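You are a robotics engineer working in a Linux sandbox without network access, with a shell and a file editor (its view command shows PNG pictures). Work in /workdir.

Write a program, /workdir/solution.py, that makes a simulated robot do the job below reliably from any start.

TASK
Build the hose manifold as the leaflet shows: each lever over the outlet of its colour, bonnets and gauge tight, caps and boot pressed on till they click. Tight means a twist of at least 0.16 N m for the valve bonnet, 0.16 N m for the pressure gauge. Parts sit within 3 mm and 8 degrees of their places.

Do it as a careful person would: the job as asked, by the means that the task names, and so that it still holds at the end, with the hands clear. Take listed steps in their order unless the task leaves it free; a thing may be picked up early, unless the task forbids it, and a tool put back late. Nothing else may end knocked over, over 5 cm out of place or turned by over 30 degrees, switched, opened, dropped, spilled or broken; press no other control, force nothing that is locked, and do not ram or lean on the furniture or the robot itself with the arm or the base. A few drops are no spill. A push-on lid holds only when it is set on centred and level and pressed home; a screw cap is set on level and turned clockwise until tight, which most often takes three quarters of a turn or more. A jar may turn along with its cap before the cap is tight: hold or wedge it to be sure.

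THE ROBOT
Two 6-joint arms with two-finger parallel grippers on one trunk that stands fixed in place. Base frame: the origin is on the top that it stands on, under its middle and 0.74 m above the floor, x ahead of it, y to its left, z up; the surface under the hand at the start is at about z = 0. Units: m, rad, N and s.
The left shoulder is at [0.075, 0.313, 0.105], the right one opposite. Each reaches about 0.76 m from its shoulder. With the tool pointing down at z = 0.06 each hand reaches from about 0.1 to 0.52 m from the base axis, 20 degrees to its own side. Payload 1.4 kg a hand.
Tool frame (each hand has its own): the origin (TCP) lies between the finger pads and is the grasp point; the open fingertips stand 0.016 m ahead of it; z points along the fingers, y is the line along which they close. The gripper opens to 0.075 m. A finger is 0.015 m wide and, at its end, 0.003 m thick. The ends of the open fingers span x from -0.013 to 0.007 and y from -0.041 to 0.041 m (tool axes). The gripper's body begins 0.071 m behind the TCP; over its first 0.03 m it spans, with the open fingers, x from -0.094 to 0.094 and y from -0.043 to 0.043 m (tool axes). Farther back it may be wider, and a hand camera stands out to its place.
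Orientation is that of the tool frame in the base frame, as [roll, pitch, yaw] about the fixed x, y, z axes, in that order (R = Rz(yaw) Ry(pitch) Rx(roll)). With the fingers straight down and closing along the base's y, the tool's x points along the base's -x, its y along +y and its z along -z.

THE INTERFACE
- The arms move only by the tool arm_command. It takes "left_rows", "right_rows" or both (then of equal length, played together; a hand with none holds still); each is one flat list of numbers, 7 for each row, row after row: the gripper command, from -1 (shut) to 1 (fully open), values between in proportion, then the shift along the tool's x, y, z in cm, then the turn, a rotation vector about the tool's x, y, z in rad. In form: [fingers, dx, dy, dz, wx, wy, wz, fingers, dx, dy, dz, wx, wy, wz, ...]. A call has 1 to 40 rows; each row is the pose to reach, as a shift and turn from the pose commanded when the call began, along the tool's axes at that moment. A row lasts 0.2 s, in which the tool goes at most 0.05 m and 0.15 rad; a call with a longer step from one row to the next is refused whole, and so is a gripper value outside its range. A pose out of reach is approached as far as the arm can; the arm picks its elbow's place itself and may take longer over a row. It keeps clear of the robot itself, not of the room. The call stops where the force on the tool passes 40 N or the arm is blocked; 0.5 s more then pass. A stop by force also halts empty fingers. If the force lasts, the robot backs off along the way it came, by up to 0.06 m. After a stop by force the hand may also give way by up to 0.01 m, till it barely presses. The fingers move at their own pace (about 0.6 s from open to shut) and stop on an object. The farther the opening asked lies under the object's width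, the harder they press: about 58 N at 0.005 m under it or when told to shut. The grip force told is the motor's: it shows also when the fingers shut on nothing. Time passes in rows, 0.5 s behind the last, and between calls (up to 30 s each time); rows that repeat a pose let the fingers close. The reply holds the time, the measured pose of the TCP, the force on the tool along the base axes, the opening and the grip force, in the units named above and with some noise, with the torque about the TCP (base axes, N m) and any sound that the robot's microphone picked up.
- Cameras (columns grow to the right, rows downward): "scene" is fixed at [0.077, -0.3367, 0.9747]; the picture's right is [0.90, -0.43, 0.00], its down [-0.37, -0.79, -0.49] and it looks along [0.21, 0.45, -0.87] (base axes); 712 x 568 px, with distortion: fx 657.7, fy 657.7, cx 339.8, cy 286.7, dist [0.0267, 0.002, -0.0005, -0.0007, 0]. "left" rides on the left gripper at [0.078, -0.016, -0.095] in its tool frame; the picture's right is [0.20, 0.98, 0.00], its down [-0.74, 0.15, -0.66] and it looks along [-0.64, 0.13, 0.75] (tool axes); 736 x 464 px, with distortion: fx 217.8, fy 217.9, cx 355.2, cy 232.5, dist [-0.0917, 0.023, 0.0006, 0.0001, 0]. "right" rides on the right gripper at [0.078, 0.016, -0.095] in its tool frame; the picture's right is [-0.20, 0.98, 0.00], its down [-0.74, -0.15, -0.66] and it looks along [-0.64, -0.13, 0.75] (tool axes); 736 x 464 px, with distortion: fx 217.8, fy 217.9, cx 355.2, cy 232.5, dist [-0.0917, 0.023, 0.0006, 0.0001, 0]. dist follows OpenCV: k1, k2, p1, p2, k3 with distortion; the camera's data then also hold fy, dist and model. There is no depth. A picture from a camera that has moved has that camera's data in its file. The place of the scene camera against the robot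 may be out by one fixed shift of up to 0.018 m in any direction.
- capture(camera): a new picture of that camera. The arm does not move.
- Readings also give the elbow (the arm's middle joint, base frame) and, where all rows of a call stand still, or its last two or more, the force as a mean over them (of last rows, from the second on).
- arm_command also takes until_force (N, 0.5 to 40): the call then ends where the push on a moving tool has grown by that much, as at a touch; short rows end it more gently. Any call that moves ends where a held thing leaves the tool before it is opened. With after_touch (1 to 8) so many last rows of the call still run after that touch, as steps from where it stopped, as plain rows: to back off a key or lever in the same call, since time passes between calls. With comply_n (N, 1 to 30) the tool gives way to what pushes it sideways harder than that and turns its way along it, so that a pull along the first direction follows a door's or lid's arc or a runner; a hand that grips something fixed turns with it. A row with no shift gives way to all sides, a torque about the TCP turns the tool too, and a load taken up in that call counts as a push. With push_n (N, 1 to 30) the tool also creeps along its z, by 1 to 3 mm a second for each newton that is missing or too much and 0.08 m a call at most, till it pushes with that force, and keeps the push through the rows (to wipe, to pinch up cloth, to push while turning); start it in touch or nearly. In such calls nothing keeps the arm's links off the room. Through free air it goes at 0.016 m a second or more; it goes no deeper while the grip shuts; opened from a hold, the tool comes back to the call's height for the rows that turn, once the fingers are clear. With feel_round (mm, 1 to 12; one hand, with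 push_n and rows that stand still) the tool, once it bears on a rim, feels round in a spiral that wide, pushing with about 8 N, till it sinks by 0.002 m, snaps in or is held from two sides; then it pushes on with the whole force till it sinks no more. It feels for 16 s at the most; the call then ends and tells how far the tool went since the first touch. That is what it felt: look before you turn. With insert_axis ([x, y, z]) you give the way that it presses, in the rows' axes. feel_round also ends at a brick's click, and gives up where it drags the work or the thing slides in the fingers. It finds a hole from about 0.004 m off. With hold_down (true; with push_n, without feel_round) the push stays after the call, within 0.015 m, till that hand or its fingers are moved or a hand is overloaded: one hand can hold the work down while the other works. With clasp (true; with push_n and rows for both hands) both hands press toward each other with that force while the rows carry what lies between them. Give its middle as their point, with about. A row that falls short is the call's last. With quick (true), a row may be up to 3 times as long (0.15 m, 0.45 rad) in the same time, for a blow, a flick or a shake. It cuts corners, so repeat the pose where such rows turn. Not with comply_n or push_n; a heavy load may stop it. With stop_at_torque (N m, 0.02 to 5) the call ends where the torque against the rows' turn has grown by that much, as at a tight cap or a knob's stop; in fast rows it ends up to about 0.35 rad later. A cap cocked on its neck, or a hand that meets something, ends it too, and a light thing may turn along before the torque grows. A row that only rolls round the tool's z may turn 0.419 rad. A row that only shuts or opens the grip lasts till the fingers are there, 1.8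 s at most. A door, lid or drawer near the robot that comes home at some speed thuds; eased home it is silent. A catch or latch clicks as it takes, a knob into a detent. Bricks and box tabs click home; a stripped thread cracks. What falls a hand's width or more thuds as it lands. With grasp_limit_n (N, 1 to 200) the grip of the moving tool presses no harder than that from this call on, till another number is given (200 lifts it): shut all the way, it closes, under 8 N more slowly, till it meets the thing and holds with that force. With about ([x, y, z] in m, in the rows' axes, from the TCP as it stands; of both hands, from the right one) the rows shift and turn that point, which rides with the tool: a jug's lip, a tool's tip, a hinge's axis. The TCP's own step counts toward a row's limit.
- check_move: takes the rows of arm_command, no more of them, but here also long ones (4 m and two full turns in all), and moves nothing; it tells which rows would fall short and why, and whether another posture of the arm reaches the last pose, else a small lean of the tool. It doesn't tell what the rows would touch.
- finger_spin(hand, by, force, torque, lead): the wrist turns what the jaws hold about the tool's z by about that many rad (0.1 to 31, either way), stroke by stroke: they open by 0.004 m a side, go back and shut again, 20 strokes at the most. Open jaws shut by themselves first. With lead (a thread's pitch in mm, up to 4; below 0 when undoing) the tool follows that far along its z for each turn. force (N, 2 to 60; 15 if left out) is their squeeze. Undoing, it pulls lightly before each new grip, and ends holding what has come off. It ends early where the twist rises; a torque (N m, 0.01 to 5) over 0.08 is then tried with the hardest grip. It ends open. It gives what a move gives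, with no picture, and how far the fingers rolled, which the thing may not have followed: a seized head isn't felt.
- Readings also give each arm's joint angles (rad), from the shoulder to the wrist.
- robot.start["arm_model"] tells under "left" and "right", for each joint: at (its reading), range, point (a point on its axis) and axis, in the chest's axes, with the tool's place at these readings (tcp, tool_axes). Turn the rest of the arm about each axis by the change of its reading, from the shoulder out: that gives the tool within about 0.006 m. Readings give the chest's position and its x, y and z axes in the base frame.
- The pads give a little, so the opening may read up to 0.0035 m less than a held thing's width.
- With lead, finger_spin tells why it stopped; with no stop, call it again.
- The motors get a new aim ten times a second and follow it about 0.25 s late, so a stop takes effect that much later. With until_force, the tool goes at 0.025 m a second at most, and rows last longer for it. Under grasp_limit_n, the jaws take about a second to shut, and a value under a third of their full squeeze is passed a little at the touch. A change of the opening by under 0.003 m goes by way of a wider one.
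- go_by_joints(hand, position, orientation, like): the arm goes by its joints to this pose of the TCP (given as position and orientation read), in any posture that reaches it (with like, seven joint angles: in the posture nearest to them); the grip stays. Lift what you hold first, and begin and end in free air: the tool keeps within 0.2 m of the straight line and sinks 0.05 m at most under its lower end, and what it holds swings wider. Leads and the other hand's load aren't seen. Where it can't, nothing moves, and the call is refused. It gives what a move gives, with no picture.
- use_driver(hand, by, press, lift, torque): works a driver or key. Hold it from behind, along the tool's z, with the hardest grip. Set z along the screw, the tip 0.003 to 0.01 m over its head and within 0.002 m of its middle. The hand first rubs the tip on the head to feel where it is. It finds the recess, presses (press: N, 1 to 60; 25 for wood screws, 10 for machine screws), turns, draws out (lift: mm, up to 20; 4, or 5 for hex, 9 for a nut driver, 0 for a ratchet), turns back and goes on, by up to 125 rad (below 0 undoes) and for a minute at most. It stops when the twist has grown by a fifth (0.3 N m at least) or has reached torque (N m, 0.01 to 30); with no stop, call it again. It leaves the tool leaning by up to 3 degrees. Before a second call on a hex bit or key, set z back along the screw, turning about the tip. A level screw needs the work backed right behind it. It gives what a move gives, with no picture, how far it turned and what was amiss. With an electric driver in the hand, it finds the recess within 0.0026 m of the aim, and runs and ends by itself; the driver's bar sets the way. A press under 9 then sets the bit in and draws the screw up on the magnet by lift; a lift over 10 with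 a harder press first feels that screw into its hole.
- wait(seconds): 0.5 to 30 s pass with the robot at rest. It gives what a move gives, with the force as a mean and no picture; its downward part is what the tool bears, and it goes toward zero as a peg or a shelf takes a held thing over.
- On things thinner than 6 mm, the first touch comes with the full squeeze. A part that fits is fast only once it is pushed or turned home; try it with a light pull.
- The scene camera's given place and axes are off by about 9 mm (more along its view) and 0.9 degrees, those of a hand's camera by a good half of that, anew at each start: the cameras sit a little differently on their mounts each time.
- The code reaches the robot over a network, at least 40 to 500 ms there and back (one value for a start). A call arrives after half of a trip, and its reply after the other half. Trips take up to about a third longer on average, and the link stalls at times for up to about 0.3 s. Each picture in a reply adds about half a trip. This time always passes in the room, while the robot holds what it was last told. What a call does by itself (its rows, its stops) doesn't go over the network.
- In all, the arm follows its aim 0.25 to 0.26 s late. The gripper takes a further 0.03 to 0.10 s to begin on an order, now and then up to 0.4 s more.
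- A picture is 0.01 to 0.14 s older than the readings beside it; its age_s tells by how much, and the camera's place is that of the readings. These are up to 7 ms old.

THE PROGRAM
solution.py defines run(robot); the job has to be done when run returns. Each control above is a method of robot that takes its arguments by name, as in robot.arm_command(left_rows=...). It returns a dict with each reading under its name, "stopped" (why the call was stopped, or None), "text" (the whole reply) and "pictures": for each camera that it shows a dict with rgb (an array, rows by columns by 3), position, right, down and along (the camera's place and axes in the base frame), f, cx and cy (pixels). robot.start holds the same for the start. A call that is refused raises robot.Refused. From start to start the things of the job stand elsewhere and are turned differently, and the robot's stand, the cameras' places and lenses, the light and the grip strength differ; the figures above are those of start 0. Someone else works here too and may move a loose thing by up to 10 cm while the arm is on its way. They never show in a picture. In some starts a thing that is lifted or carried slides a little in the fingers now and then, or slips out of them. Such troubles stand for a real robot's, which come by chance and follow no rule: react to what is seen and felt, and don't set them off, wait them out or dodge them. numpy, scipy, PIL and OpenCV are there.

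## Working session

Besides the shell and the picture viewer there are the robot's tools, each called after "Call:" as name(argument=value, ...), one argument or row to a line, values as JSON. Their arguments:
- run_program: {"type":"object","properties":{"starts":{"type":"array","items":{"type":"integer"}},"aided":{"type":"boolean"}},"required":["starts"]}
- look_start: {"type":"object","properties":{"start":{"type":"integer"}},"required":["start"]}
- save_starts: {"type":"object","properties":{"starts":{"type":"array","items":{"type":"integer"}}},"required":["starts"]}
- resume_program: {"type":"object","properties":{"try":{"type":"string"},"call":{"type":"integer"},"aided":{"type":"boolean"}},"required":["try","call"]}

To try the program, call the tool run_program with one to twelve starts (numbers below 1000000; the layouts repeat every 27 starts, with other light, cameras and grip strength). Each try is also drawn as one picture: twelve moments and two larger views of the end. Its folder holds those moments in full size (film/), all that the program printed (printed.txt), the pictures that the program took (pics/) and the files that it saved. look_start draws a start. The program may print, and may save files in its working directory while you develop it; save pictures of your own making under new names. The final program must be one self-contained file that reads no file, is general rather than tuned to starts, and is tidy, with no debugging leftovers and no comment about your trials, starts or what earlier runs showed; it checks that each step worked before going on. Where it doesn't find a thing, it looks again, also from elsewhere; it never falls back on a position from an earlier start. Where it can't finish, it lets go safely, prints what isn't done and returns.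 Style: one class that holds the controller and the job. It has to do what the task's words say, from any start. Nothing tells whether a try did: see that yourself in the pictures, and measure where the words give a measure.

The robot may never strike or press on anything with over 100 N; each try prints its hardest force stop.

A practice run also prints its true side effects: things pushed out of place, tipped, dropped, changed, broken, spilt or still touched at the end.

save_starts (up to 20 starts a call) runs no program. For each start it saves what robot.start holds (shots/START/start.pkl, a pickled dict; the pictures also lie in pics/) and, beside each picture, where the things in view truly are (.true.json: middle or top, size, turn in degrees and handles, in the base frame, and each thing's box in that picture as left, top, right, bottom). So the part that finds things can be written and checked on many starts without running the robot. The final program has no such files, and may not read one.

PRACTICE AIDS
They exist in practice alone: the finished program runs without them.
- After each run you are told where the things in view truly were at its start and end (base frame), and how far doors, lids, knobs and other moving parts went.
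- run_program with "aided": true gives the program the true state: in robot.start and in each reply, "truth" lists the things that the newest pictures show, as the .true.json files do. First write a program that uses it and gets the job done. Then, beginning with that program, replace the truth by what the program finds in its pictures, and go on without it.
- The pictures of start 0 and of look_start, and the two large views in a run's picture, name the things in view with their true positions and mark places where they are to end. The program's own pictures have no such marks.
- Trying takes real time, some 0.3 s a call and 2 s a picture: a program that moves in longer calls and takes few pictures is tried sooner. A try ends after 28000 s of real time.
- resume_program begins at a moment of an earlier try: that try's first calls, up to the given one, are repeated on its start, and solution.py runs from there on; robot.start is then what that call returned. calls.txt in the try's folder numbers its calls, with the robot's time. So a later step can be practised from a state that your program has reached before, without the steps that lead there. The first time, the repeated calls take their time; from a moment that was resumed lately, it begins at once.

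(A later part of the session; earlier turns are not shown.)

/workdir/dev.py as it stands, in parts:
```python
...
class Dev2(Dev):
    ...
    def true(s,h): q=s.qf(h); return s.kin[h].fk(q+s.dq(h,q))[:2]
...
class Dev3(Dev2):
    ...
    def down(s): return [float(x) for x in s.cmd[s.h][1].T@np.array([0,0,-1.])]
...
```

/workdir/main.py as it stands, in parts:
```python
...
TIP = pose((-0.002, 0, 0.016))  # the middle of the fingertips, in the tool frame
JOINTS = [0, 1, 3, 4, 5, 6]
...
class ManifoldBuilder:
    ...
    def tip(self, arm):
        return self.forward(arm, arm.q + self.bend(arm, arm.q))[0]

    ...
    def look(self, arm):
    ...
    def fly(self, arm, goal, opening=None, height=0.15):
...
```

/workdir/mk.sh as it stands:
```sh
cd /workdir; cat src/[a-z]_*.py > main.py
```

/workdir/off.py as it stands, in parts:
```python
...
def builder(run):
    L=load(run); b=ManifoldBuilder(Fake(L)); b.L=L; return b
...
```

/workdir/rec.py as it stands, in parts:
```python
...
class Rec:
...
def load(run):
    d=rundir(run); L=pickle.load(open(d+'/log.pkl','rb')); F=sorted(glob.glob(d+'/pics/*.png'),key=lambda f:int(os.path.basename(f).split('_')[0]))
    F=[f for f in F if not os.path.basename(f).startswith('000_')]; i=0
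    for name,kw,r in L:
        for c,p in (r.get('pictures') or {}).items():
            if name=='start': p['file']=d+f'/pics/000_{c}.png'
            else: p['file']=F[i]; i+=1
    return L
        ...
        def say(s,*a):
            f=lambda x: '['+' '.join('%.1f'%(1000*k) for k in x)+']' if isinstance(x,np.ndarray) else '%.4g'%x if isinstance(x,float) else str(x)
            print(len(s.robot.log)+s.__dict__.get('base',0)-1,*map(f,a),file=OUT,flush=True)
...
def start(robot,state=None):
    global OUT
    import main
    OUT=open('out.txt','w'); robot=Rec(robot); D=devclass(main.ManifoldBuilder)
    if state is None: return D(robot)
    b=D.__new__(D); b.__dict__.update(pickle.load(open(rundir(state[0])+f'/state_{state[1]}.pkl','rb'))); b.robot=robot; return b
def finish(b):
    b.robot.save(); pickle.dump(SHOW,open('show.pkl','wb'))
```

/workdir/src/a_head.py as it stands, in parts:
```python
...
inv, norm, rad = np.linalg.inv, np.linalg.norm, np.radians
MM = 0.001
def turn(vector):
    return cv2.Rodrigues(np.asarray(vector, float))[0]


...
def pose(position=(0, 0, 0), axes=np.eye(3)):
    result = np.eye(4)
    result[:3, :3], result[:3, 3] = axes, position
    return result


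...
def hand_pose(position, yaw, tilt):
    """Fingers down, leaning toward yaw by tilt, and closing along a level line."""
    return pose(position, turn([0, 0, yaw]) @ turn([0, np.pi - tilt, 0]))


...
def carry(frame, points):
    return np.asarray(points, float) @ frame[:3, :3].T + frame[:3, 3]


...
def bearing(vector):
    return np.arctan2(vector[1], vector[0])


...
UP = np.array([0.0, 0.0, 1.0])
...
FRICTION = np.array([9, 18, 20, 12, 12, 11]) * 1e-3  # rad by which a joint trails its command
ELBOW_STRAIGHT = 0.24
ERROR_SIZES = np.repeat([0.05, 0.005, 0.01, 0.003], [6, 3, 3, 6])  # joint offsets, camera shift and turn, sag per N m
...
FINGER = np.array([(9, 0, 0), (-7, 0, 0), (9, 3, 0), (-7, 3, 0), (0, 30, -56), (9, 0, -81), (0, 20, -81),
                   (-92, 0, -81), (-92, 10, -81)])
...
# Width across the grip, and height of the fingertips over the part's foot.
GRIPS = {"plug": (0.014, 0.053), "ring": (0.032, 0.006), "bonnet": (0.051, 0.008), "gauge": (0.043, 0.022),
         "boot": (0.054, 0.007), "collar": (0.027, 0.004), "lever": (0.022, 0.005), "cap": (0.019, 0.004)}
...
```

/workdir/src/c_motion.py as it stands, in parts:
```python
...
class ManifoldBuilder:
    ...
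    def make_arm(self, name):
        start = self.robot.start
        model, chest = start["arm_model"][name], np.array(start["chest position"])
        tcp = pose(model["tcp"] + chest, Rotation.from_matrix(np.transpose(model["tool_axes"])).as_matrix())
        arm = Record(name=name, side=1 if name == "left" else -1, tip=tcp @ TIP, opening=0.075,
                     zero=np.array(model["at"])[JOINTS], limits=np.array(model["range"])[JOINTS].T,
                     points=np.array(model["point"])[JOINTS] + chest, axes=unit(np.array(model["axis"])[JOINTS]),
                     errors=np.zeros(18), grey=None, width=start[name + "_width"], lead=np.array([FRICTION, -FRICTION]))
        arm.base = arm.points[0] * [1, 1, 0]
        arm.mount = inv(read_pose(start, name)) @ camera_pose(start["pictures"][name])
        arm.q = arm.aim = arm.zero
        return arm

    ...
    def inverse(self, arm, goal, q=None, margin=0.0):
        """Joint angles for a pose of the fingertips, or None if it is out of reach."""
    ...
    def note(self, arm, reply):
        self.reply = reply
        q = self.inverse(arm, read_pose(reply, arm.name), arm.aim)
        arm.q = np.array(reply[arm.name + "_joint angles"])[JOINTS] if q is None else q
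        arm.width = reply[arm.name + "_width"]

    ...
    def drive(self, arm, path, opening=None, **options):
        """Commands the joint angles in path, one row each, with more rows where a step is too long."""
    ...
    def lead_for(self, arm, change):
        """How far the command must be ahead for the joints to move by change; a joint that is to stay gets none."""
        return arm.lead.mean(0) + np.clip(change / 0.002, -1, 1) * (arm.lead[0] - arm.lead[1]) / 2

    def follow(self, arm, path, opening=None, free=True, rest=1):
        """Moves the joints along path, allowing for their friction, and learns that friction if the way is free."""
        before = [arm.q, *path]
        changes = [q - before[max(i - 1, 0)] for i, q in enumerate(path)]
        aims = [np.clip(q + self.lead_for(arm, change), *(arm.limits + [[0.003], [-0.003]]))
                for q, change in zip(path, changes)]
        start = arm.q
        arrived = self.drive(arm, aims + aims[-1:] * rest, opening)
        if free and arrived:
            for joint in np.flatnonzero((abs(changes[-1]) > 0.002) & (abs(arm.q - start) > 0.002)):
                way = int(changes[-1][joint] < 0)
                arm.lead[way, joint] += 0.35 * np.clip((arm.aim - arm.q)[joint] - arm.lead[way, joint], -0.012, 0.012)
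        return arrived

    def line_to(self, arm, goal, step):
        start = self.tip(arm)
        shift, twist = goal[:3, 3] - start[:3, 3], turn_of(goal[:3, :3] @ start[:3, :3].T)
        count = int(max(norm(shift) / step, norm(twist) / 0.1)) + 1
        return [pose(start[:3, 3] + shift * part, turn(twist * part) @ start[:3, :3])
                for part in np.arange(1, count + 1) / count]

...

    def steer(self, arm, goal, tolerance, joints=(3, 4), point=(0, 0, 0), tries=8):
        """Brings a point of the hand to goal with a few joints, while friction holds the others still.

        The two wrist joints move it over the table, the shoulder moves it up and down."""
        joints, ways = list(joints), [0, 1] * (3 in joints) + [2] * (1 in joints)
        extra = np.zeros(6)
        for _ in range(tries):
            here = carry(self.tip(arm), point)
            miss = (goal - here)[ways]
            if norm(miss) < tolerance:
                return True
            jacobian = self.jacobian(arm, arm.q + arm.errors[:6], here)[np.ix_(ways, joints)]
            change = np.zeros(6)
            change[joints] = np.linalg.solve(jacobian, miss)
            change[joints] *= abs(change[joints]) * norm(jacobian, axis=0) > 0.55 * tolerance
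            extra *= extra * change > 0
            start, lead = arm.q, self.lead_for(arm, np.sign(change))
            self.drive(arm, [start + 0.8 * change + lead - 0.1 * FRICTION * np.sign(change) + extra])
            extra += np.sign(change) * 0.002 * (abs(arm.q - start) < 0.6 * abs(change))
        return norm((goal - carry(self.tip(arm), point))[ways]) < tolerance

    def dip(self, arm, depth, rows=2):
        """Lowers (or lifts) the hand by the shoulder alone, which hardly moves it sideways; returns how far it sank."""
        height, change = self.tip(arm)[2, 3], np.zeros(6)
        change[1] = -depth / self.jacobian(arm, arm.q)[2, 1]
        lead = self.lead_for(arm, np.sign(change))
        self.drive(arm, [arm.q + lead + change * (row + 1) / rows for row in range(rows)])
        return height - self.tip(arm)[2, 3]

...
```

```bash
cd /workdir; cat src/e_job.py; cat solution.py; cat rec.py; cat sh.py
```

```text
    # ---------------------------------------------------------------- the survey

    def survey(self):
        views = []
        for arm in self.arms:
            self.take_command(arm, arm.q)
            heading = bearing(self.tip(arm)[:3, 3] - arm.base)
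            self.glide(arm, hand_pose(arm.base + polar(heading, 0.3) + UP * 0.17, heading, rad(14)), 0.03)
        for arm in (self.right, self.left):
            for heading, reach, height, tilt, roll in LOOKOUTS[arm.name]:
                goal = hand_pose(arm.base + polar(rad(heading), reach) + UP * height, rad(heading), rad(tilt))
                q = self.joints_for(arm, goal @ upright((0, 0, 0), -rad(roll)))
                self.drive(arm, [q, q])
                views.append(self.look(arm))
            arm.tip_pixels = self.fingertip_pixels([view for view in views if view.arm is arm])
        found = self.map_table(views)
        for kind in SHAPES:
            self.things += [t for t in found if t.kind == kind][:3 if kind in TRIPLE else 1]
        self.marks = list(self.things)

    def fly(self, arm, goal, opening=None, height=0.15):
        start = self.tip(arm)
        over = [pose([*end[:2, 3], max(height, end[2, 3])], end[:3, :3]) for end in (start, goal)]
        poses = self.polar_path(arm, start, over[0]) + self.polar_path(arm, *over) + self.polar_path(arm, over[1], goal)
        path, q = [], arm.q
        for goal in poses:
            for _ in range(12):
                found = self.joints_for(arm, goal, q)
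                if found is not None:
                    break
                goal = pose(goal[:3, 3], turn(polar(bearing(goal[:3, 3] - arm.base) - np.pi / 2, rad(3))) @ goal[:3, :3])
            else:
                raise Trouble("a place is out of reach")
            q = found
            path.append(q)
        self.follow(arm, path, opening, rest=2)

    def pick(self, arm, thing, yaw, tilt):
        kind = thing.kind.split()[-1]
        width, height = GRIPS[kind]

        def grasp(above=0.0):
            return hand_pose(carry(thing.frame, (0, 0, height)) + UP * above, yaw, tilt)

        top = max(s.high for s in SHAPES[thing.kind])
        for above in (0.085, 0.025):
            if above > 0.05:
                self.fly(arm, grasp(above), min(width + 0.028, 0.075))
            else:
                self.glide(arm, grasp(above), rest=2)
            view = self.look(arm)
            seen = any(t is thing for t in self.refresh(view))
            self.say("  pick look", seen, thing.frame[:3, 3], "tip miss", self.tip(arm)[:3, 3] - grasp(above)[:3, 3]) #D
            if seen:
                frame = self.resting_frame(thing.sightings[-1])
                self.say("    local", frame[:3, 3] - thing.frame[:3, 3], "depth z", thing.sightings[-1].frame[2, 3]) #D
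        self.things = [t for t in self.things if t is not thing]
        thing = Record(kind=thing.kind, frame=frame)
        self.glide(arm, grasp(0.001), 0.01)
        self.steer(arm, grasp()[:3, 3], 0.0012, joints=(1, 3, 4), tries=4)
        self.say("  at grasp", self.tip(arm)[:3, 3] - grasp()[:3, 3]) #D
        in_hand = inv(self.tip(arm)) @ thing.frame
        self.set_jaws(arm, 0)
        in_hand[1, 3] = 0
        self.held = Record(kind=thing.kind, frame=in_hand, width=arm.width)
        self.glide(arm, moved(self.tip(arm), UP * 0.03), rest=2)
        self.say("  width", arm.width, in_hand[:3, 3]) #D
        self.see_held(self.look(arm), depth=0.001)

    def see_held(self, view, depth=0.0, blockers=(), level=None):
        """Fits the held thing anew. Its distance from the camera shows badly, so that changes only by about depth."""
        tip = self.tip(view.arm)
        frame, solids = tip @ self.held.frame, SHAPES[self.held.kind]
        ray = unit(frame[:3, 3] - view.pose[:3, 3])
        across = unit(np.cross(ray, UP))
        axes = np.c_[across, np.cross(ray, across), ray]
        frame, score = fit(view, solids, frame, [0.001, 0.001, depth, 0.02, 0.02, 0.03 * ("lever" in self.held.kind)], 4,
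                           blockers, axes=axes)
        self.say("    held %.2f" % score, (inv(tip) @ frame)[:3, 3], "axis", frame[:2, 2]) #D
        self.show(view, solids, frame, blockers) #D
        if score > 0.4:
            self.held.frame = inv(tip) @ frame
        return score

    def aim_at(self, arm, target, level=None):
        """Looks at the held thing and at its place. With level, the thing is known to bear on that height."""
        view = self.look(arm)
        self.see_held(view, blockers=placed(target.solids, target.frame))
        held = self.tip(arm) @ self.held.frame
        frame, score = fit(view, target.solids, target.frame, [0.002, 0.002, 0, *target.play], 5,
                           placed(SHAPES[self.held.kind], held), pivot=target.pivot)
        self.show(view, target.solids, frame, placed(SHAPES[self.held.kind], held)) #D
        if score > 0.4:
            target.frame = frame
        if level is not None:
            ray = held[:3, 3] - view.pose[:3, 3]
            self.say("    depth fix %.1f" % (1000 * (level - held[2, 3]))) #D
            held = moved(held, ray * np.clip(level - held[2, 3], -0.003, 0.003) / ray[2])
            self.held.frame = inv(self.tip(arm)) @ held
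        self.say("    target %.2f" % score, frame[:3, 3], frame[:2, 2], "miss", carry(inv(target.frame), held[:3, 3])) #D

    def held_foot(self, arm):
        return carry(self.tip(arm), self.held.frame[:3, 3])

    def enter(self, arm, target, level, tries=10):
        """Works the held thing's foot down past an edge at the height level, peck by peck."""
        touching = False
        for attempt in range(tries):
            self.aim_at(arm, target, level if touching else None)
            foot = self.held.frame[:3, 3]
            goal = carry(target.frame, (0, 0, level - target.frame[2, 3]))
            for _ in range(4):
                gap = self.held_foot(arm)[2] - level
                if 0.0008 < gap < 0.005:
                    break
                self.dip(arm, gap - 0.003)
            jacobian = self.jacobian(arm, arm.q, self.held_foot(arm))
            drift = jacobian[:3, 1] / jacobian[2, 1] * (self.held_foot(arm)[2] - level)
            calls = len(self.robot.log) #D
            self.steer(arm, goal + drift, 0.0003, point=foot)
            self.say("   hover", self.held_foot(arm) - goal - drift * [1, 1, 0], "calls", len(self.robot.log) - calls) #D
            self.dip(arm, self.held_foot(arm)[2] - level + 0.006, rows=4)
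            self.say("   peck", attempt, self.held_foot(arm) - goal, "lag", arm.aim - arm.q) #D
            if self.held_foot(arm)[2] < level - 0.003:
                return True
            touching = True
        return False
import sys; sys.path.insert(0,'/workdir')
from main import *
import rec
def run(robot):
    b=rec.start(robot); a=b.left
    try:
        b.survey(); b.say([(t.kind,t.middle.round(3).tolist()) for t in b.things if t.kind in('seat','port','gauge')]); b.keep('survey')
        seats=sorted([t for t in b.things if t.kind=='seat'],key=lambda t:-t.middle[1])
        plug=min([t for t in b.things if t.kind=='plug'],key=lambda t:norm(t.middle-a.base))
        az=lambda p:bearing(p-a.base); T=rad(16)
        b.pick(a,plug,az(plug.middle),T); b.truth('plug')
        S=seats[0].frame[:3,3]
        b.fly(a,hand_pose(S+UP*(0.072+0.012+0.053),az(S),T))
        t=Record(solids=SHAPES['seat'],frame=seats[0].frame,play=(0,0,0),pivot=(0,0,0.072))
        ok=b.enter(a,t,0.072); b.say('entered',ok)
        if ok:
            b.glide(a,moved(b.tip(a),-UP*0.035),0.006,free=False); b.say(b.held_foot(a),a.aim-a.q); b.look(a); b.truth('plug')
            b.set_jaws(a,0.025); b.glide(a,moved(b.tip(a),UP*0.05)); b.look(a); b.truth('plug'); b.keep('plug')
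    finally: rec.finish(b)
import pickle,numpy as np,cv2,glob,os,sys,time
np.set_printoptions(precision=4,suppress=True,linewidth=200)
class Rec:
    """Proxy that logs every call (pictures without pixels)."""
    def __init__(s,robot): s.r=robot; s.start=robot.start; s.Refused=robot.Refused; s.log=[('start',{},s.strip(robot.start))]
    def strip(s,r): return {k:({c:{a:b for a,b in p.items() if a!='rgb'} for c,p in v.items()} if k=='pictures' else v) for k,v in r.items()}
    def __getattr__(s,name):
        def f(**kw):
            r=getattr(s.r,name)(**kw); s.log.append((name,kw,s.strip(r))); return r
        return f
    def save(s): pickle.dump(s.log,open('log.pkl','wb'))
def rundir(run):
    """'-' = newest, '12.5' = call 12 start 5, '-.5' = newest call, start 5"""
    run=str(run); n,_,k=run.partition('.')
    if n=='-': n=sorted(glob.glob('/workdir/runs/*'))[-1].split('/')[-1][:3]
    return sorted(glob.glob(f'/workdir/runs/{int(n):03d}_*'+(f'start{k}' if k else '')))[0]
def load(run):
    d=rundir(run); L=pickle.load(open(d+'/log.pkl','rb')); F=sorted(glob.glob(d+'/pics/*.png'),key=lambda f:int(os.path.basename(f).split('_')[0]))
    F=[f for f in F if not os.path.basename(f).startswith('000_')]; i=0
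    for name,kw,r in L:
        for c,p in (r.get('pictures') or {}).items():
            if name=='start': p['file']=d+f'/pics/000_{c}.png'
            else: p['file']=F[i]; i+=1
    return L
def pixels(p):
    if 'rgb' not in p: p['rgb']=np.ascontiguousarray(cv2.imread(p['file'])[...,::-1])
    return p
def mont(ims,out='/workdir/v/a.png',cols=2,labels=None,scale=1):
    ims=[cv2.resize(np.ascontiguousarray(i[...,::-1]),None,fx=scale,fy=scale,interpolation=cv2.INTER_CUBIC if scale>1 else cv2.INTER_AREA) for i in ims]
    H=max(i.shape[0] for i in ims);W=max(i.shape[1] for i in ims)
    ims=[cv2.copyMakeBorder(i,0,H-i.shape[0],0,W-i.shape[1],0) for i in ims]
    for k,i in enumerate(ims): cv2.putText(i,str(labels[k] if labels else k),(4,14),0,0.45,(0,255,255),1)
    ims+=[ims[0]*0]*(-len(ims)%cols)
    cv2.imwrite(out,np.vstack([np.hstack(ims[k:k+cols]) for k in range(0,len(ims),cols)]))
def devclass(Base):
    import main
    class D(Base):
        def say(s,*a):
            f=lambda x: '['+' '.join('%.1f'%(1000*k) for k in x)+']' if isinstance(x,np.ndarray) else '%.4g'%x if isinstance(x,float) else str(x)
            print(len(s.robot.log)+s.__dict__.get('base',0)-1,*map(f,a),file=OUT,flush=True)
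        def show(s,view,solids,frame,blockers=()):
            SHOW.append((len(s.robot.log)-1,main.outline(view,solids,frame,blockers)[1].astype(np.float32)))
        def keep(s,tag):
            for v in s.shots: v.image=v.colours=v.open=None
            d={k:v for k,v in s.__dict__.items() if k!='robot'}; d['base']=len(s.robot.log)+s.__dict__.get('base',0)-1
            pickle.dump(d,open(f'state_{tag}.pkl','wb')); s.say('== checkpoint',tag)
        def truth(s,name):
            T=[t for t in s.robot.log[-1][2].get('truth') or [] if name in t['name']]; p=s.tip(s.left)[:3,3]
            if T: t=min(T,key=lambda t:np.linalg.norm(t['centre']-p)); s.say('    TRUTH',name,t['centre'],t.get('yaw'),t.get('tilt'),t['foot_top_z'])
    return D
SHOW=[]; OUT=None
def start(robot,state=None):
    global OUT
    import main
    OUT=open('out.txt','w'); robot=Rec(robot); D=devclass(main.ManifoldBuilder)
    if state is None: return D(robot)
    b=D.__new__(D); b.__dict__.update(pickle.load(open(rundir(state[0])+f'/state_{state[1]}.pkl','rb'))); b.robot=robot; return b
def finish(b):
    b.robot.save(); pickle.dump(SHOW,open('show.pkl','wb'))
"""sh.py RUN 'expr over capture numbers (default all with overlays)' [half] [cols] [full]"""
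from rec import *
L=load(sys.argv[1]); S=pickle.load(open(rundir(sys.argv[1])+'/show.pkl','rb')); C=[i for i,x in enumerate(L) if x[0]=='capture']
base=int(open(rundir(sys.argv[1])+'/out.txt').readline().split()[0]) if 0 else 0
K=eval(sys.argv[2]) if len(sys.argv)>2 else sorted({i for i,_ in S}); h=int(sys.argv[3]) if len(sys.argv)>3 else 70; cols=int(sys.argv[4]) if len(sys.argv)>4 else 5; ims=[]
K=[min(C,key=lambda c:abs(c-k)) for k in K]
for i in K:
    im=pixels(list(L[i][2]['pictures'].values())[0])['rgb']; P=[p for j,p in S if j==i and len(p)]
    if h==0: x=y=0; sc=1400/cols/736
    else:
        c=(P[0].max(0)+P[0].min(0))/2 if P else (360,195); x=int(np.clip(c[0]-h,0,736-2*h)); y=int(np.clip(c[1]-h,0,464-2*h)); im=im[y:y+2*h,x:x+2*h]; sc=700/cols/h
    im=cv2.resize(im,None,fx=sc,fy=sc,interpolation=cv2.INTER_CUBIC)
    for k,px in enumerate(P):
        for p in px: cv2.circle(im,tuple(int(k) for k in np.round(((p-[x,y]+.5)*sc-.5)*16)),6,[(255,0,255),(0,255,255),(0,255,0)][k%3],-1,cv2.LINE_AA,4)
    ims.append(im)
mont(ims,cols=cols,labels=K)
```

View /workdir/start0/pics/000_scene.png

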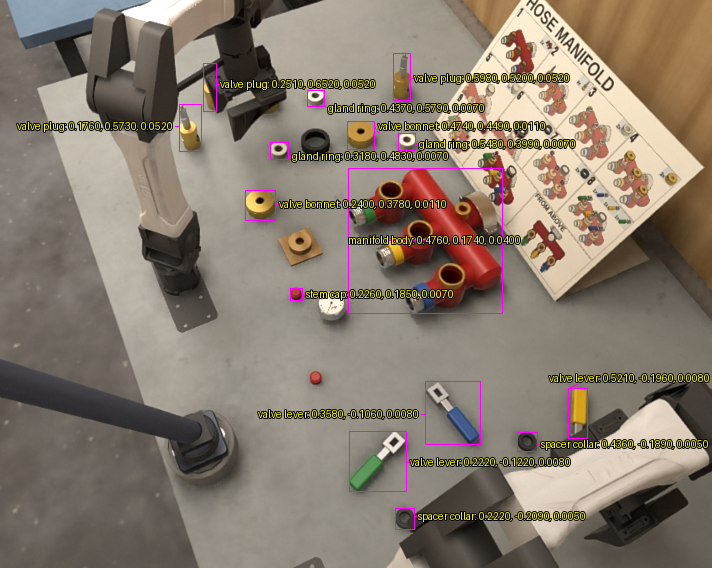

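```bash
cd /workdir; cat runs/013_start0/out.txt; ls runs/013_start0 v shots | head -100; cat off.py; python -c "
import json
d=json.load(open('shots/0/pics/000_scene.true.json')) if __import__('os').path.exists('shots/0/pics/000_scene.true.json') else None
print(d)
" | cut -c1-3000
```

```text
50 [('gauge', [0.259, 0.122, 0.037]), ('seat', [0.444, 0.068, 0.066]), ('seat', [0.437, 0.258, 0.066]), ('seat', [0.441, 0.162, 0.066]), ('port', [0.523, 0.167, 0.078])]
50 == checkpoint survey
52   pick look True [176.9 567.1 0.0] tip miss [-2.4 -3.0 -2.7]
52     local [0.5 -0.1 -0.0] depth z -0.001873
54   pick look True [177.3 567.4 0.0] tip miss [-1.2 -2.1 -3.6]
54     local [1.1 0.8 -0.0] depth z -0.0007242
56   at grasp [-0.5 -0.4 -1.0]
58   width 0.0304 [13.6 0.0 50.2]
59     held 0.38 [15.0 1.1 50.4] axis [25.6 20.6]
59     TRUTH plug [0.174, 0.572, 0.076] 77 12 [0.021, 0.13]
61     held 0.40 [14.5 0.6 50.5] axis [26.5 -5.0]
61     target 0.57 [437.6 257.2 0.0] [0.0 -0.0] miss [-6.7 -2.9 77.6]
70    hover [1.4 -0.7 5.1] calls 8
71    peck 0 [0.9 -0.1 -3.8] lag [0.6 19.1 -7.6 -1.7 -0.5 1.9]
71 entered True
72 [467.6 254.0 50.4] [0.8 17.6 43.6 44.7 1.1 0.0]
73     TRUTH plug [0.473, 0.264, 0.104] 11 50 [0.056, 0.152]
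76     TRUTH plug [0.47, 0.264, 0.148] 11 51 [0.101, 0.196]
76 == checkpoint plug
runs/013_start0:
calls.txt
film
film.png
log.pkl
out.txt
pics
printed.txt
show.pkl
solution.py
state_plug.pkl
state_survey.pkl

shots:
0
1
10
11
12
13
14
15
16
17
18
19
2
20
21
22
23
24
25
26
27
28
29
3
30
4
5
6
7
8
9

v:
a.png
b.png
body0.png
leaf0.png
m0.png
m12.png
m16.png
m20.png
m24.png
m4.png
m8.png
map12.0.pkl
map12.1.pkl
map12.2.pkl
map12.5.pkl
map12.6.pkl
map12.7.pkl
o1
o14.png
o2
o20.png
o26.png
o8.png
from main import *
from rec import *
class Fake:
    def __init__(s,L): s.L=L; s.start=L[0][2]; s.i=0
    def capture(s,camera): r=s.L[s.i][2]; pixels(r['pictures'][camera]); return r
def builder(run):
    L=load(run); b=ManifoldBuilder(Fake(L)); b.L=L; return b
def view(b,i):
    name,kw,r=b.L[i]; a=b.left if kw['camera']=='left' else b.right
    m=next(x[2] for x in b.L[i::-1] if 'left_width' in x[2]); a.aim=np.array(m[a.name+'_joint angles'])[JOINTS]; b.note(a,m)
    b.robot.i=i; v=b.look(a); v.i=i; v.truth=r.get('truth'); return v
def caps(b): return [i for i,x in enumerate(b.L) if x[0]=='capture']
def draw(v,items,sc=1,roi=None,mask=False):
    im=v.image.copy()
    if mask: im[~v.open]=im[~v.open]*0.5+[0,60,60]
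    if roi is not None:
        x,y,w,h=[int(k) for k in roi]; x=int(np.clip(x,0,736-w));y=int(np.clip(y,0,464-h)); im=im[y:y+h,x:x+w]
    else: x=y=0
    im=cv2.resize(im,None,fx=sc,fy=sc,interpolation=cv2.INTER_CUBIC).clip(0,255).astype(np.uint8)
    for it in items:
        px=outline(v,it[0],it[1],it[3] if len(it)>3 else ())[1]
        for p in px: cv2.circle(im,tuple(int(k) for k in np.round(((p-[x,y]+.5)*sc-.5)*16)),8,(255,0,255) if len(it)<4 else (0,255,255),-1,cv2.LINE_AA,4)
        if len(it)>2 and it[2] and len(px): cv2.putText(im,it[2],tuple(int(k) for k in ((px.max(0)-[x,y])*sc)),0,0.4,(0,0,255),1)
    return im
PAL=np.array([(128,128,128),(255,0,0),(220,170,0),(0,200,0),(0,0,255),(0,0,0),(255,255,255)],np.uint8)
{'time_s': 0.0, 'things': [{'name': 'manifold body', 'centre': [0.476, 0.174, 0.04], 'size': [0.25, 0.208, 0.08], 'yaw': -87.0, 'tilt': 0, 'foot_top_z': [0.0, 0.08], 'box': [348, 168, 502, 313]}, {'name': 'valve plug', 'centre': [0.176, 0.573, 0.052], 'size': [0.032, 0.032, 0.104], 'yaw': 69.0, 'tilt': 0, 'foot_top_z': [0.0, 0.104], 'box': [179, 104, 201, 151]}, {'name': 'gland ring', 'centre': [0.437, 0.579, 0.007], 'size': [0.032, 0.032, 0.014], 'yaw': 124.0, 'tilt': 0, 'foot_top_z': [0.0, 0.014], 'box': [307, 90, 324, 106]}, {'name': 'spacer collar', 'centre': [0.436, -0.189, 0.005], 'size': [0.027, 0.027, 0.009], 'yaw': -149.0, 'tilt': 0, 'foot_top_z': [0.0, 0.009], 'box': [517, 432, 537, 451]}, {'name': 'valve lever', 'centre': [0.222, -0.122, 0.008], 'size': [0.023, 0.102, 0.016], 'yaw': -69.0, 'tilt': 0, 'foot_top_z': [0.0, 0.016], 'box': [349, 431, 406, 491]}, {'name': 'valve plug', 'centre': [0.251, 0.652, 0.052], 'size': [0.032, 0.032, 0.104], 'yaw': -1.0, 'tilt': 0, 'foot_top_z': [0.0, 0.104], 'box': [203, 63, 216, 111]}, {'name': 'gland ring',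 'centre': [0.318, 0.483, 0.007], 'size': [0.032, 0.032, 0.014], 'yaw': 70.0, 'tilt': 0, 'foot_top_z': [0.0, 0.014], 'box': [270, 142, 288, 159]}, {'name': 'spacer collar', 'centre': [0.248, -0.268, 0.005], 'size': [0.027, 0.027, 0.009], 'yaw': -165.0, 'tilt': 0, 'foot_top_z': [0.0, 0.009]}, {'name': 'valve lever', 'centre': [0.521, -0.196, 0.008], 'size': [0.023, 0.102, 0.016], 'yaw': 142.0, 'tilt': 0, 'foot_top_z': [0.0, 0.016], 'box': [568, 388, 587, 438]}, {'name': 'valve plug', 'centre': [0.598, 0.52, 0.052], 'size': [0.032, 0.032, 0.104], 'yaw': -126.0, 'tilt': 0, 'foot_top_z': [0.0, 0.104], 'box': [393, 53, 410, 100]}, {'name': 'gland ring', 'centre': [0.548, 0.399, 0.007], 'size': [0.032, 0.032, 0.014], 'yaw': 88.0, 'tilt': 0, 'foot_top_z': [0.0, 0.014], 'box': [398, 133, 415, 150]}, {'name': 'spacer collar', 'centre': [0.222, -0.209, 0.005], 'size': [0.027, 0.027, 0.009], 'yaw': 43.0, 'tilt': 0, 'foot_top_z': [0.0, 0.009], 'box': [395, 508, 414, 529]}, {'name': 'valve lever', 'centre': [0.358, -0.106, 0.008], 'size': [0.023, 0.102, 0.016], 'yaw': 10.0, 'tilt': 0, 'foot_top_z': [0.0, 0.016], 'box': [425, 381, 480, 444]}, {'name': 'valve bonnet', 'centre': [0.24, 0.378, 0.011], 'size': [0.052, 0.052, 0.022], 'yaw': 92.0, 'tilt': 0, 'foot_top_z': [0.0, 0.022], 'box': [245, 190, 275, 220]}, {'name': 'stem cap', 'centre': [0.226, 0.185, 0.007], 'size': [0.019, 0.019, 0.013], 'yaw': -16.0, 'tilt': 0, 'foot_top_z': [0.0, 0.013], 'box': [290, 288, 302, 300]}, {'name': 'valve bonnet', 'centre': [0.474, 0.449, 0.011], 'size': [0.052, 0.052, 0.022], 'yaw': 129.0, 'tilt': 0, 'foot_top_z': [0.0, 0.022], 'box': [347, 121, 374, 149]}]}
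```

View /workdir/v/leaf0.png

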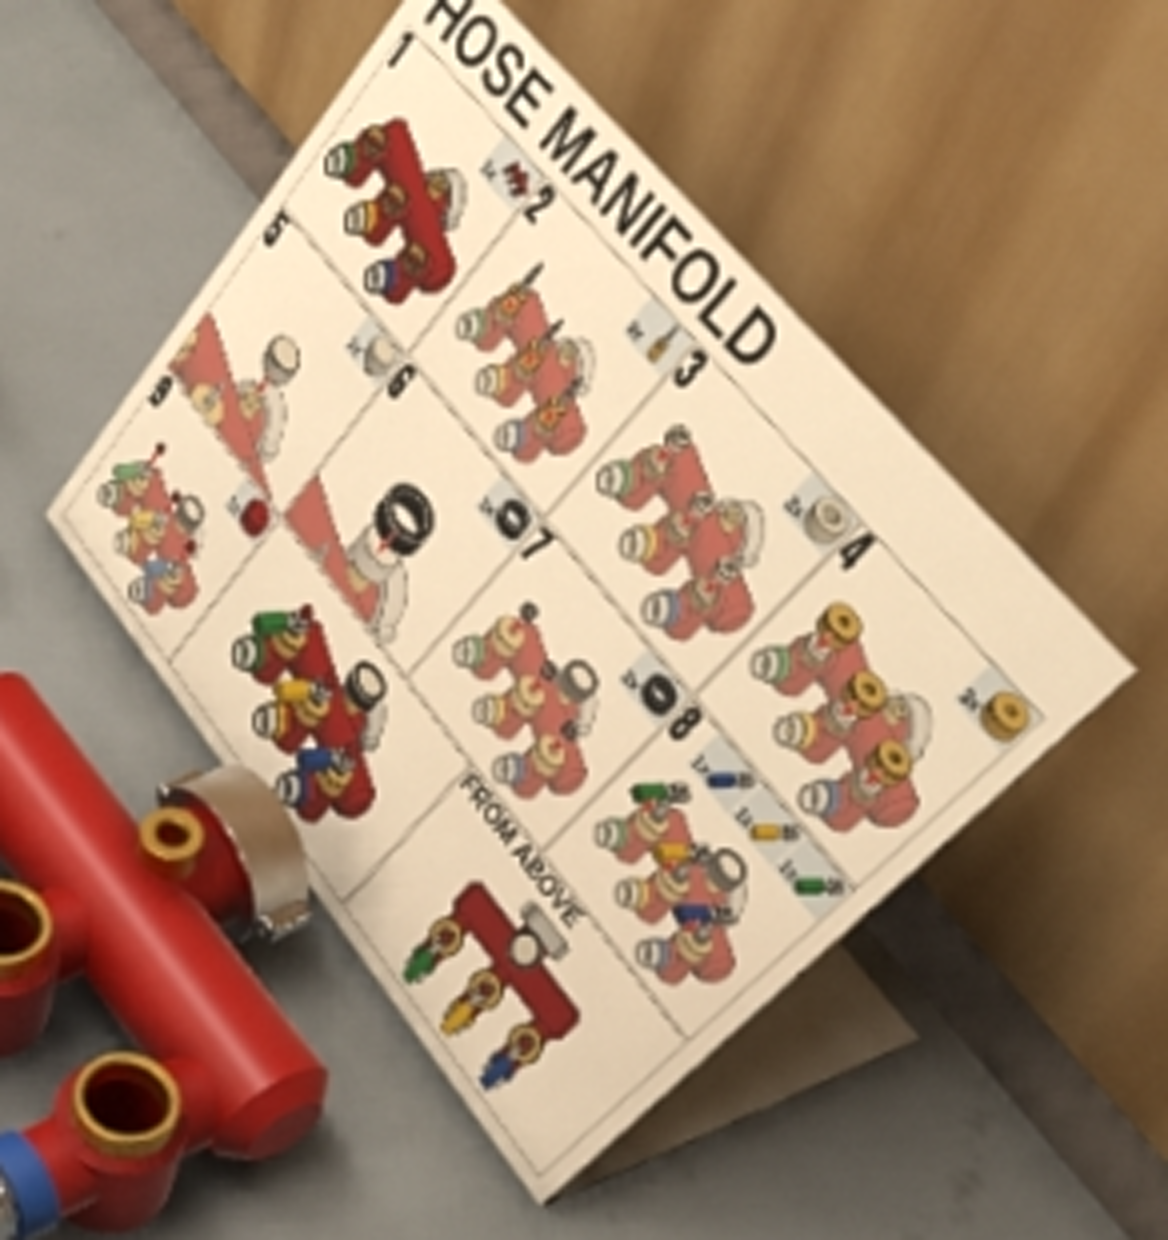

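```bash
cd /workdir; python sh.py 13 '[52,54,59,61,73,76]' 0 2; cat runs/013_start0/calls.txt | tail -30 | cut -c1-200
```

```text
47 70.9 s arm_command
48 71.1 s capture
49 73.3 s arm_command
50 73.5 s capture
51 106.0 s arm_command
52 106.2 s capture
53 108.4 s arm_command
54 108.5 s capture
55 110.3 s arm_command
56 111.3 s arm_command
57 113.1 s arm_command
58 114.8 s arm_command
59 115.0 s capture
60 120.7 s arm_command
61 120.8 s capture
62 122.2 s arm_command
63 123.0 s arm_command
64 124.0 s arm_command
65 124.9 s arm_command
66 125.8 s arm_command
67 126.8 s arm_command
68 127.7 s arm_command
69 128.6 s arm_command
70 129.5 s arm_command
71 131.0 s arm_command
72 133.1 s arm_command
73 133.3 s capture
74 134.7 s arm_command
75 136.4 s arm_command
76 136.6 s capture
```

View /workdir/v/a.png

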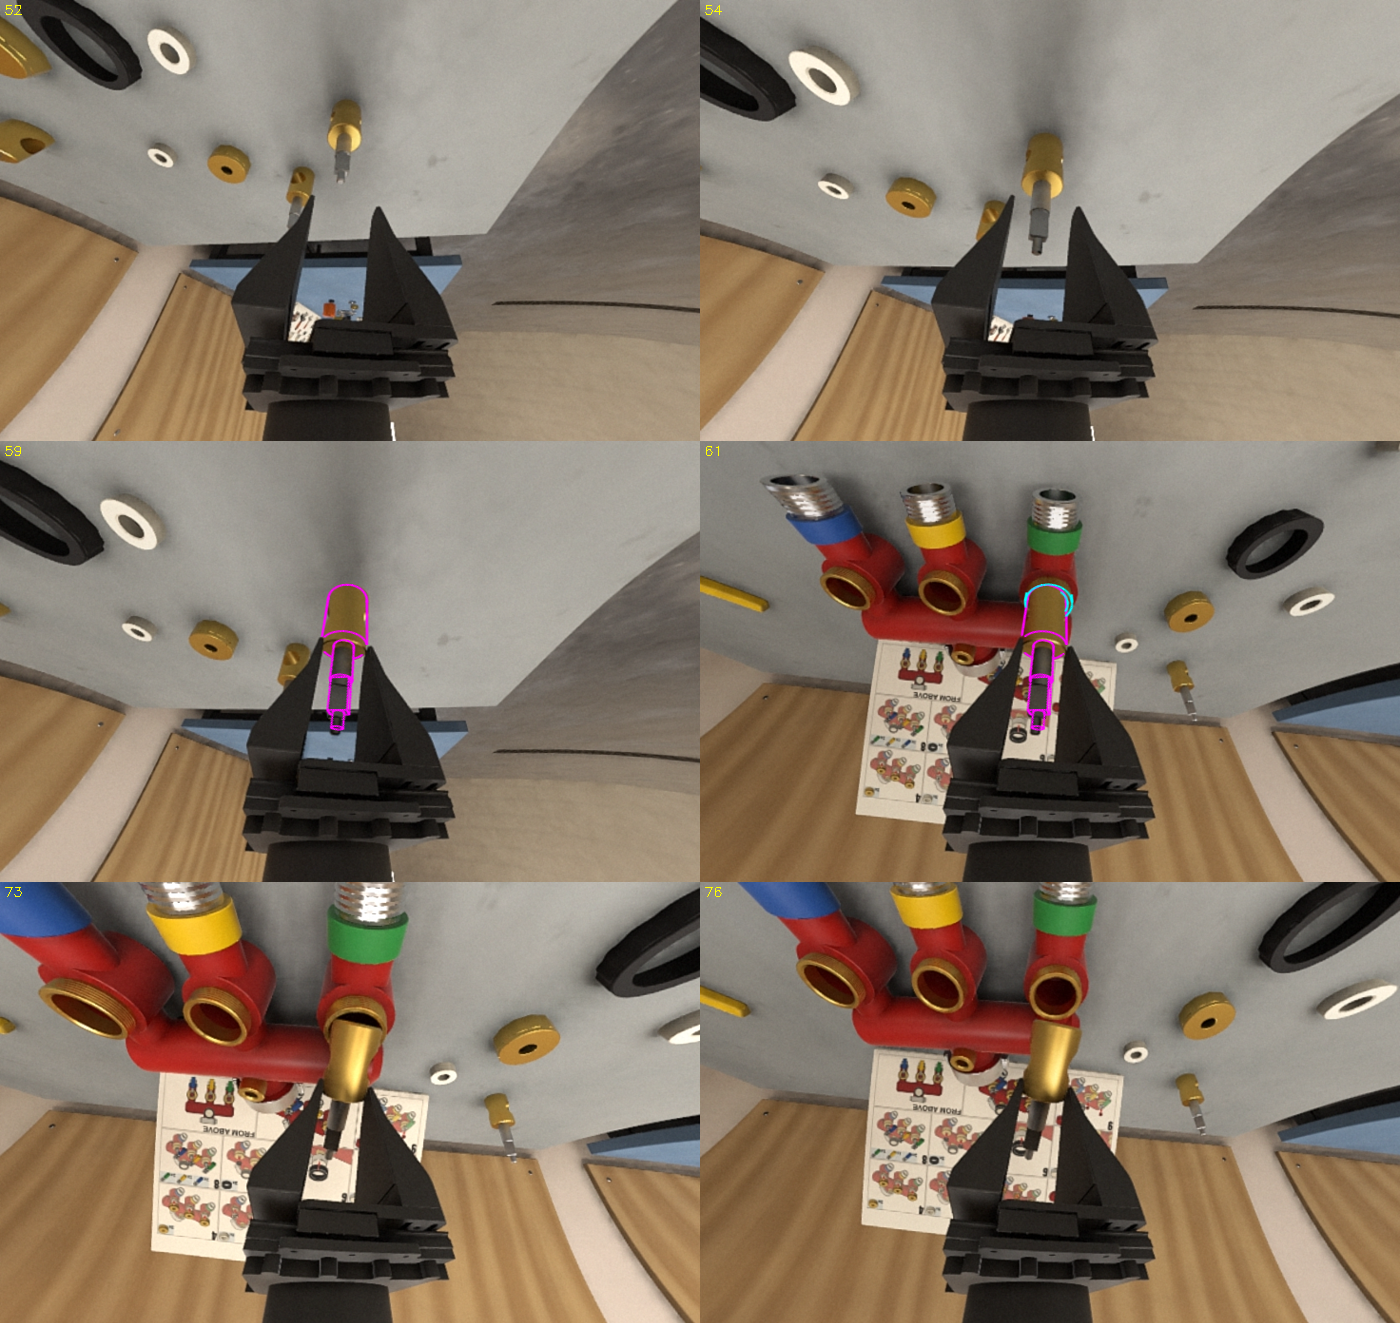

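```bash
cd /workdir; cat > t2.py <<'E'
from off import *
b=builder(sys.argv[1]); a=b.left
lo,hi=int(sys.argv[2]),int(sys.argv[3])
aim=None; 
for i,(n,kw,r) in enumerate(b.L):
    if n=='go_by_joints' and kw['hand']=='left':
        aim=pose(kw['position'],Rotation.from_euler('xyz',kw['orientation']).as_matrix())
    if n=='arm_command' and 'left_rows' in kw:
        row=np.array(kw['left_rows'][-7:]); aim=aim@pose(row[1:4]/100,turn(row[4:]))
    if 'left_width' in r and aim is not None:
        q0=a.q; a.aim=np.array(r['left_joint angles'])[JOINTS]; b.note(a,r); qa=b.inverse(a,aim@TIP,a.q)
        if lo<=i<=hi: print(i,len(kw.get('left_rows',[]))//7,'dq',((a.q-q0)*1000).round(1),'lag',((qa-a.q)*1000).round(1),'tip',(b.tip(a)[:3,3]*1000).round(1),r['left_wrist_force'])
E
python t2.py 13 51 72
```

```text
51 8 dq [ 125.5  108.6  -53.3 -284.6   35.1  -52.7] lag [  8.3  20.2   6.  -12.8  10.6  -9.2] tip [166.8 571.5 133. ] [-0.6, 1.5, 3.0]
53 6 dq [  -0.1   15.1  226.7 -239.4   -2.6    4.7] lag [  5.6   8.9  11.9 -13.3   2.7  10.2] tip [168.  572.5  72.2] [-2.2, 1.5, 1.4]
55 4 dq [  0.6  17.1  73.2 -95.5   1.4  -1.3] lag [ 11.6  10.6  12.7 -15.7  12.5  14.5] tip [168.4 573.8  50. ] [-2.4, 0.8, 3.8]
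56 1 dq [-0.6 -1.6  2.8 -7.1 -2.9  1.4] lag [  0.6 -16.9  -6.   -9.9 -10.8  -0.9] tip [169.2 574.5  49.8] [1.1, 1.7, -1.8]
57 3 dq [-2.8 -0.2  0.6 -1.3 -1.7  1.1] lag [ 2.8 -2.1 -3.8  1.   1.1 -0.6] tip [168.8 574.8  49.8] [1.7, 2.5, 0.4]
58 5 dq [  2.  -17.9 -85.5 124.5  -0.5   1.7] lag [ -2.1 -20.7 -35.7  10.   -0.1  -1.2] tip [167.5 569.8  74.7] [0.5, -0.2, -6.8]
60 24 dq [1273.7  332.8 -595.6  262.8   -6.4   -5.3] lag [  6.1  11.1 -10.3 -14.7  12.6  -1.3] tip [436.2 266.  127.3] [1.3, -0.5, 0.8]
62 2 dq [0.1 0.9 1.  0.  0.1 0.1] lag [ 0.1 19.  -8.9 -0.8 -0.9 -0.5] tip [435.9 266.  126.7] [0.3, -0.2, 0.3]
63 1 dq [ -0.7   0.1   1.1 -10.7   8.9   1.4] lag [  0.2  -3.3  -8.5 -20.2  12.3  -0.9] tip [438.6 267.5 126.7] [3.2, -0.5, -0.3]
64 1 dq [-1.7  0.4 -0.  -5.4  0.3 -1.5] lag [  1.2  -3.5  -7.4 -19.9  13.3   2. ] tip [440.1 268.1 126.7] [0.7, 0.0, -0.3]
65 1 dq [-0.3  0.3 -0.  -0.3 -0.1 -0.3] lag [ -0.2  -3.5  -7.4 -22.7  13.    0.8] tip [440.2 268.2 126.6] [-0.2, -0.7, -1.9]
66 1 dq [-1.1  0.3 -0.4  0.1 -0.  -0.1] lag [  0.6  -3.4  -7.  -24.9  14.5   0.6] tip [440.3 268.6 126.6] [-2.8, 0.0, -3.8]
67 1 dq [-0.4 -1.5  1.8 -7.2 -1.5 -0.3] lag [ -0.1  -1.6  -9.2 -19.4   0.9   0.8] tip [441.7 268.4 126.8] [-0.7, -1.3, -1.4]
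68 1 dq [-0.   0.4 -0.6  0.1 -0.  -0. ] lag [ -0.5  -3.6  -6.9 -22.3  -0.6   0.5] tip [441.8 268.4 126.8] [0.1, -0.4, -1.2]
69 1 dq [-0.3  0.7 -1.4 -3.3 -1.3 -0.2] lag [ -0.2  -3.9  -6.  -20.6   0.7   0.7] tip [442.9 268.2 127.1] [0.1, -0.3, -1.4]
70 1 dq [ 0.9 -0.2  0.5 -2.2  0.2  0.9] lag [-1.4 -3.  -7.8 15.5 -0.7 -0.4] tip [443.3 267.8 127.1] [4.0, -0.2, -0.2]
71 4 dq [-1.1 24.   0.3  0.7 -0.  -1.4] lag [ 0.6 19.1 -7.6 -1.7 -0.5  1.9] tip [443.6 268.2 118.2] [-2.8, 0.3, -1.3]
72 7 dq [  -1.3  -17.3  110.2 -198.9   -1.7    0.4] lag [ 0.8 17.5 43.7 44.7  1.1  0. ] tip [467.4 265.9 100.3] [5.6, -2.2, 9.3]
```

```bash
cd /workdir; python - <<'E'
import re
s=open('src/c_motion.py').read()
a=s.index("    def steer("); b=s.index("    def dip(")
s=s[:a]+'''    def steer(self, arm, goal, tolerance, joints=(3, 4), point=(0, 0, 0), tries=4):
        """Brings a point of the hand to goal with a few joints, while friction holds the others still.

        The two wrist joints move it over the table, the shoulder moves it up and down. A joint sticks
        on a short step, so it first backs off for a run-up."""
        joints, ways = list(joints), [0, 1] * (3 in joints) + [2] * (1 in joints)
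        for _ in range(tries):
            here = carry(self.tip(arm), point)
            miss = (goal - here)[ways]
            if norm(miss) < tolerance:
                return True
            jacobian = self.jacobian(arm, arm.q + arm.errors[:6], here)[np.ix_(ways, joints)]
            change = np.zeros(6)
            change[joints] = np.linalg.solve(jacobian, miss)
            change[joints] *= abs(change[joints]) * norm(jacobian, axis=0) > 0.5 * tolerance
            short = abs(change) < RUN_UP
            way = np.where(short, arm.way, np.sign(change)) * (change != 0)
            rows = [arm.q + change + self.lead_for(arm, way)]
            if (short * way).any():
                rows = [arm.q + short * (change - way * RUN_UP) + self.lead_for(arm, -way * short)] * 2 + rows
            self.drive(arm, rows + rows[-1:])
            self.learn(arm, way, 0.7)
        return norm((goal - carry(self.tip(arm), point))[ways]) < tolerance

'''+s[b:]
a=s.index("        if free and arrived:"); b=s.index("    def line_to(")
s=s[:a]+'''        if free and arrived:
            self.learn(arm, np.sign(changes[-1]) * (abs(changes[-1]) > 0.002) * (abs(arm.q - start) > 0.004), 0.4)
        return arrived

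    def learn(self, arm, way, gain):
        """Notes how far the joints that have just slid freely trail their command."""
        for joint in np.flatnonzero(way):
            row = int(way[joint] < 0)
            arm.lead[row, joint] += gain * np.clip((arm.aim - arm.q)[joint] - arm.lead[row, joint], -0.012, 0.012)
            arm.way[joint] = way[joint]

'''+s[b:]
s=s.replace("lead=np.array([FRICTION, -FRICTION]))","lead=np.array([FRICTION, -FRICTION]),\n                     way=np.ones(6))")
open('src/c_motion.py','w').write(s)
s=open('src/a_head.py').read()
s=s.replace("ELBOW_STRAIGHT =","RUN_UP = np.array([8, 8, 8, 12, 12, 12]) * 1e-3\nELBOW_STRAIGHT =").replace('"plug": (0.014, 0.053)','"plug": (0.014, 0.059)')
open('src/a_head.py','w').write(s)
E
sh mk.sh; cat > solution.py <<'E'
import sys; sys.path.insert(0,'/workdir')
from main import *
import rec
def run(robot):
    b=rec.start(robot,('13','survey')); a=b.left
    for m in b.arms: m.way=np.ones(6)
    try:
        az=lambda p:bearing(p-a.base); T=rad(16)
        for P,t in (((0.33,0.31,0),16),((0.33,0.31,0),0),((0.15,0.47,0),10)):
            P=np.array(P); b.fly(a,hand_pose(P+UP*0.012,az(P),rad(t)),0.03)
            for k in range(9):
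                b.dip(a,0.003); T_=b.tip(a); b.say('dip',T_[:3,3],carry(T_,FINGER[:2]*MM)[:,2],'lag',a.aim-a.q)
            b.look(a)
        P=np.array((0.40,0.26,0.135)); b.fly(a,hand_pose(P,az(P),T))
        rng=np.random.default_rng(0)
        for k in range(14):
            g=P+np.r_[rng.normal(0,0.0015,2),0]
            for j in range(3):
                q=a.q; ok=b.steer(a,g,0.0003,tries=1); b.say('steer',k,b.tip(a)[:3,3]-g,'dq',a.q-q,'lag',a.aim-a.q)
                if ok: break
    finally: rec.finish(b)
E
```

```text
(no output)
```

Call:
resume_program(
  try="013_start0",
  call=50,
  aided=true,
)

```text
start 0: the program ran to its end; ended at 188 s after 76 calls; force stops 0; side effects: none; picture: runs/014_start0/film.png
truly, at the start (base frame, m): manifold body middle [0.476, 0.174, 0.04], turned -87.0 degrees; valve plug middle [0.176, 0.573, 0.052], turned 69.0 degrees; gland ring middle [0.437, 0.579, 0.007], turned 124.0 degrees; spacer collar middle [0.436, -0.189, 0.005], turned -149.0 degrees; valve lever middle [0.222, -0.122, 0.008], turned -69.0 degrees; valve plug middle [0.251, 0.652, 0.052], turned -1.0 degrees; gland ring middle [0.318, 0.483, 0.007], turned 70.0 degrees; spacer collar middle [0.248, -0.268, 0.005], turned -165.0 degrees; valve lever middle [0.521, -0.196, 0.008], turned 142.0 degrees; valve plug middle [0.598, 0.52, 0.052], turned -126.0 degrees; gland ring middle [0.548, 0.399, 0.007], turned 88.0 degrees; spacer collar middle [0.222, -0.209, 0.005], turned 43.0 degrees; valve lever middle [0.358, -0.106, 0.008], turned 10.0 degrees; valve bonnet middle [0.24, 0.378, 0.011], turned 92.0 degrees; stem cap middle [0.226, 0.185, 0.007], turned -16.0 degrees; valve bonnet middle [0.474, 0.449, 0.011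], turned 129.0 degrees
truly, at the end (base frame, m): manifold body middle [0.476, 0.174, 0.04], turned -87.0 degrees; valve plug middle [0.176, 0.573, 0.052], turned 69.0 degrees; gland ring middle [0.437, 0.579, 0.007], turned 124.0 degrees; spacer collar middle [0.436, -0.189, 0.005], turned -149.0 degrees; valve lever middle [0.222, -0.122, 0.008], turned -69.0 degrees; valve plug middle [0.251, 0.652, 0.052], turned -1.0 degrees; gland ring middle [0.318, 0.483, 0.007], turned 70.0 degrees; spacer collar middle [0.248, -0.268, 0.005], turned -165.0 degrees; valve lever middle [0.521, -0.196, 0.008], turned 142.0 degrees; valve plug middle [0.598, 0.52, 0.052], turned -126.0 degrees; gland ring middle [0.548, 0.399, 0.007], turned 88.0 degrees; spacer collar middle [0.222, -0.209, 0.005], turned 43.0 degrees; valve lever middle [0.358, -0.106, 0.008], turned 10.0 degrees; valve bonnet middle [0.24, 0.378, 0.011], turned 92.0 degrees; stem cap middle [0.226, 0.185, 0.007], turned -16.0 degrees; valve bonnet middle [0.474, 0.449, 0.011], turned 129.0 degrees
```

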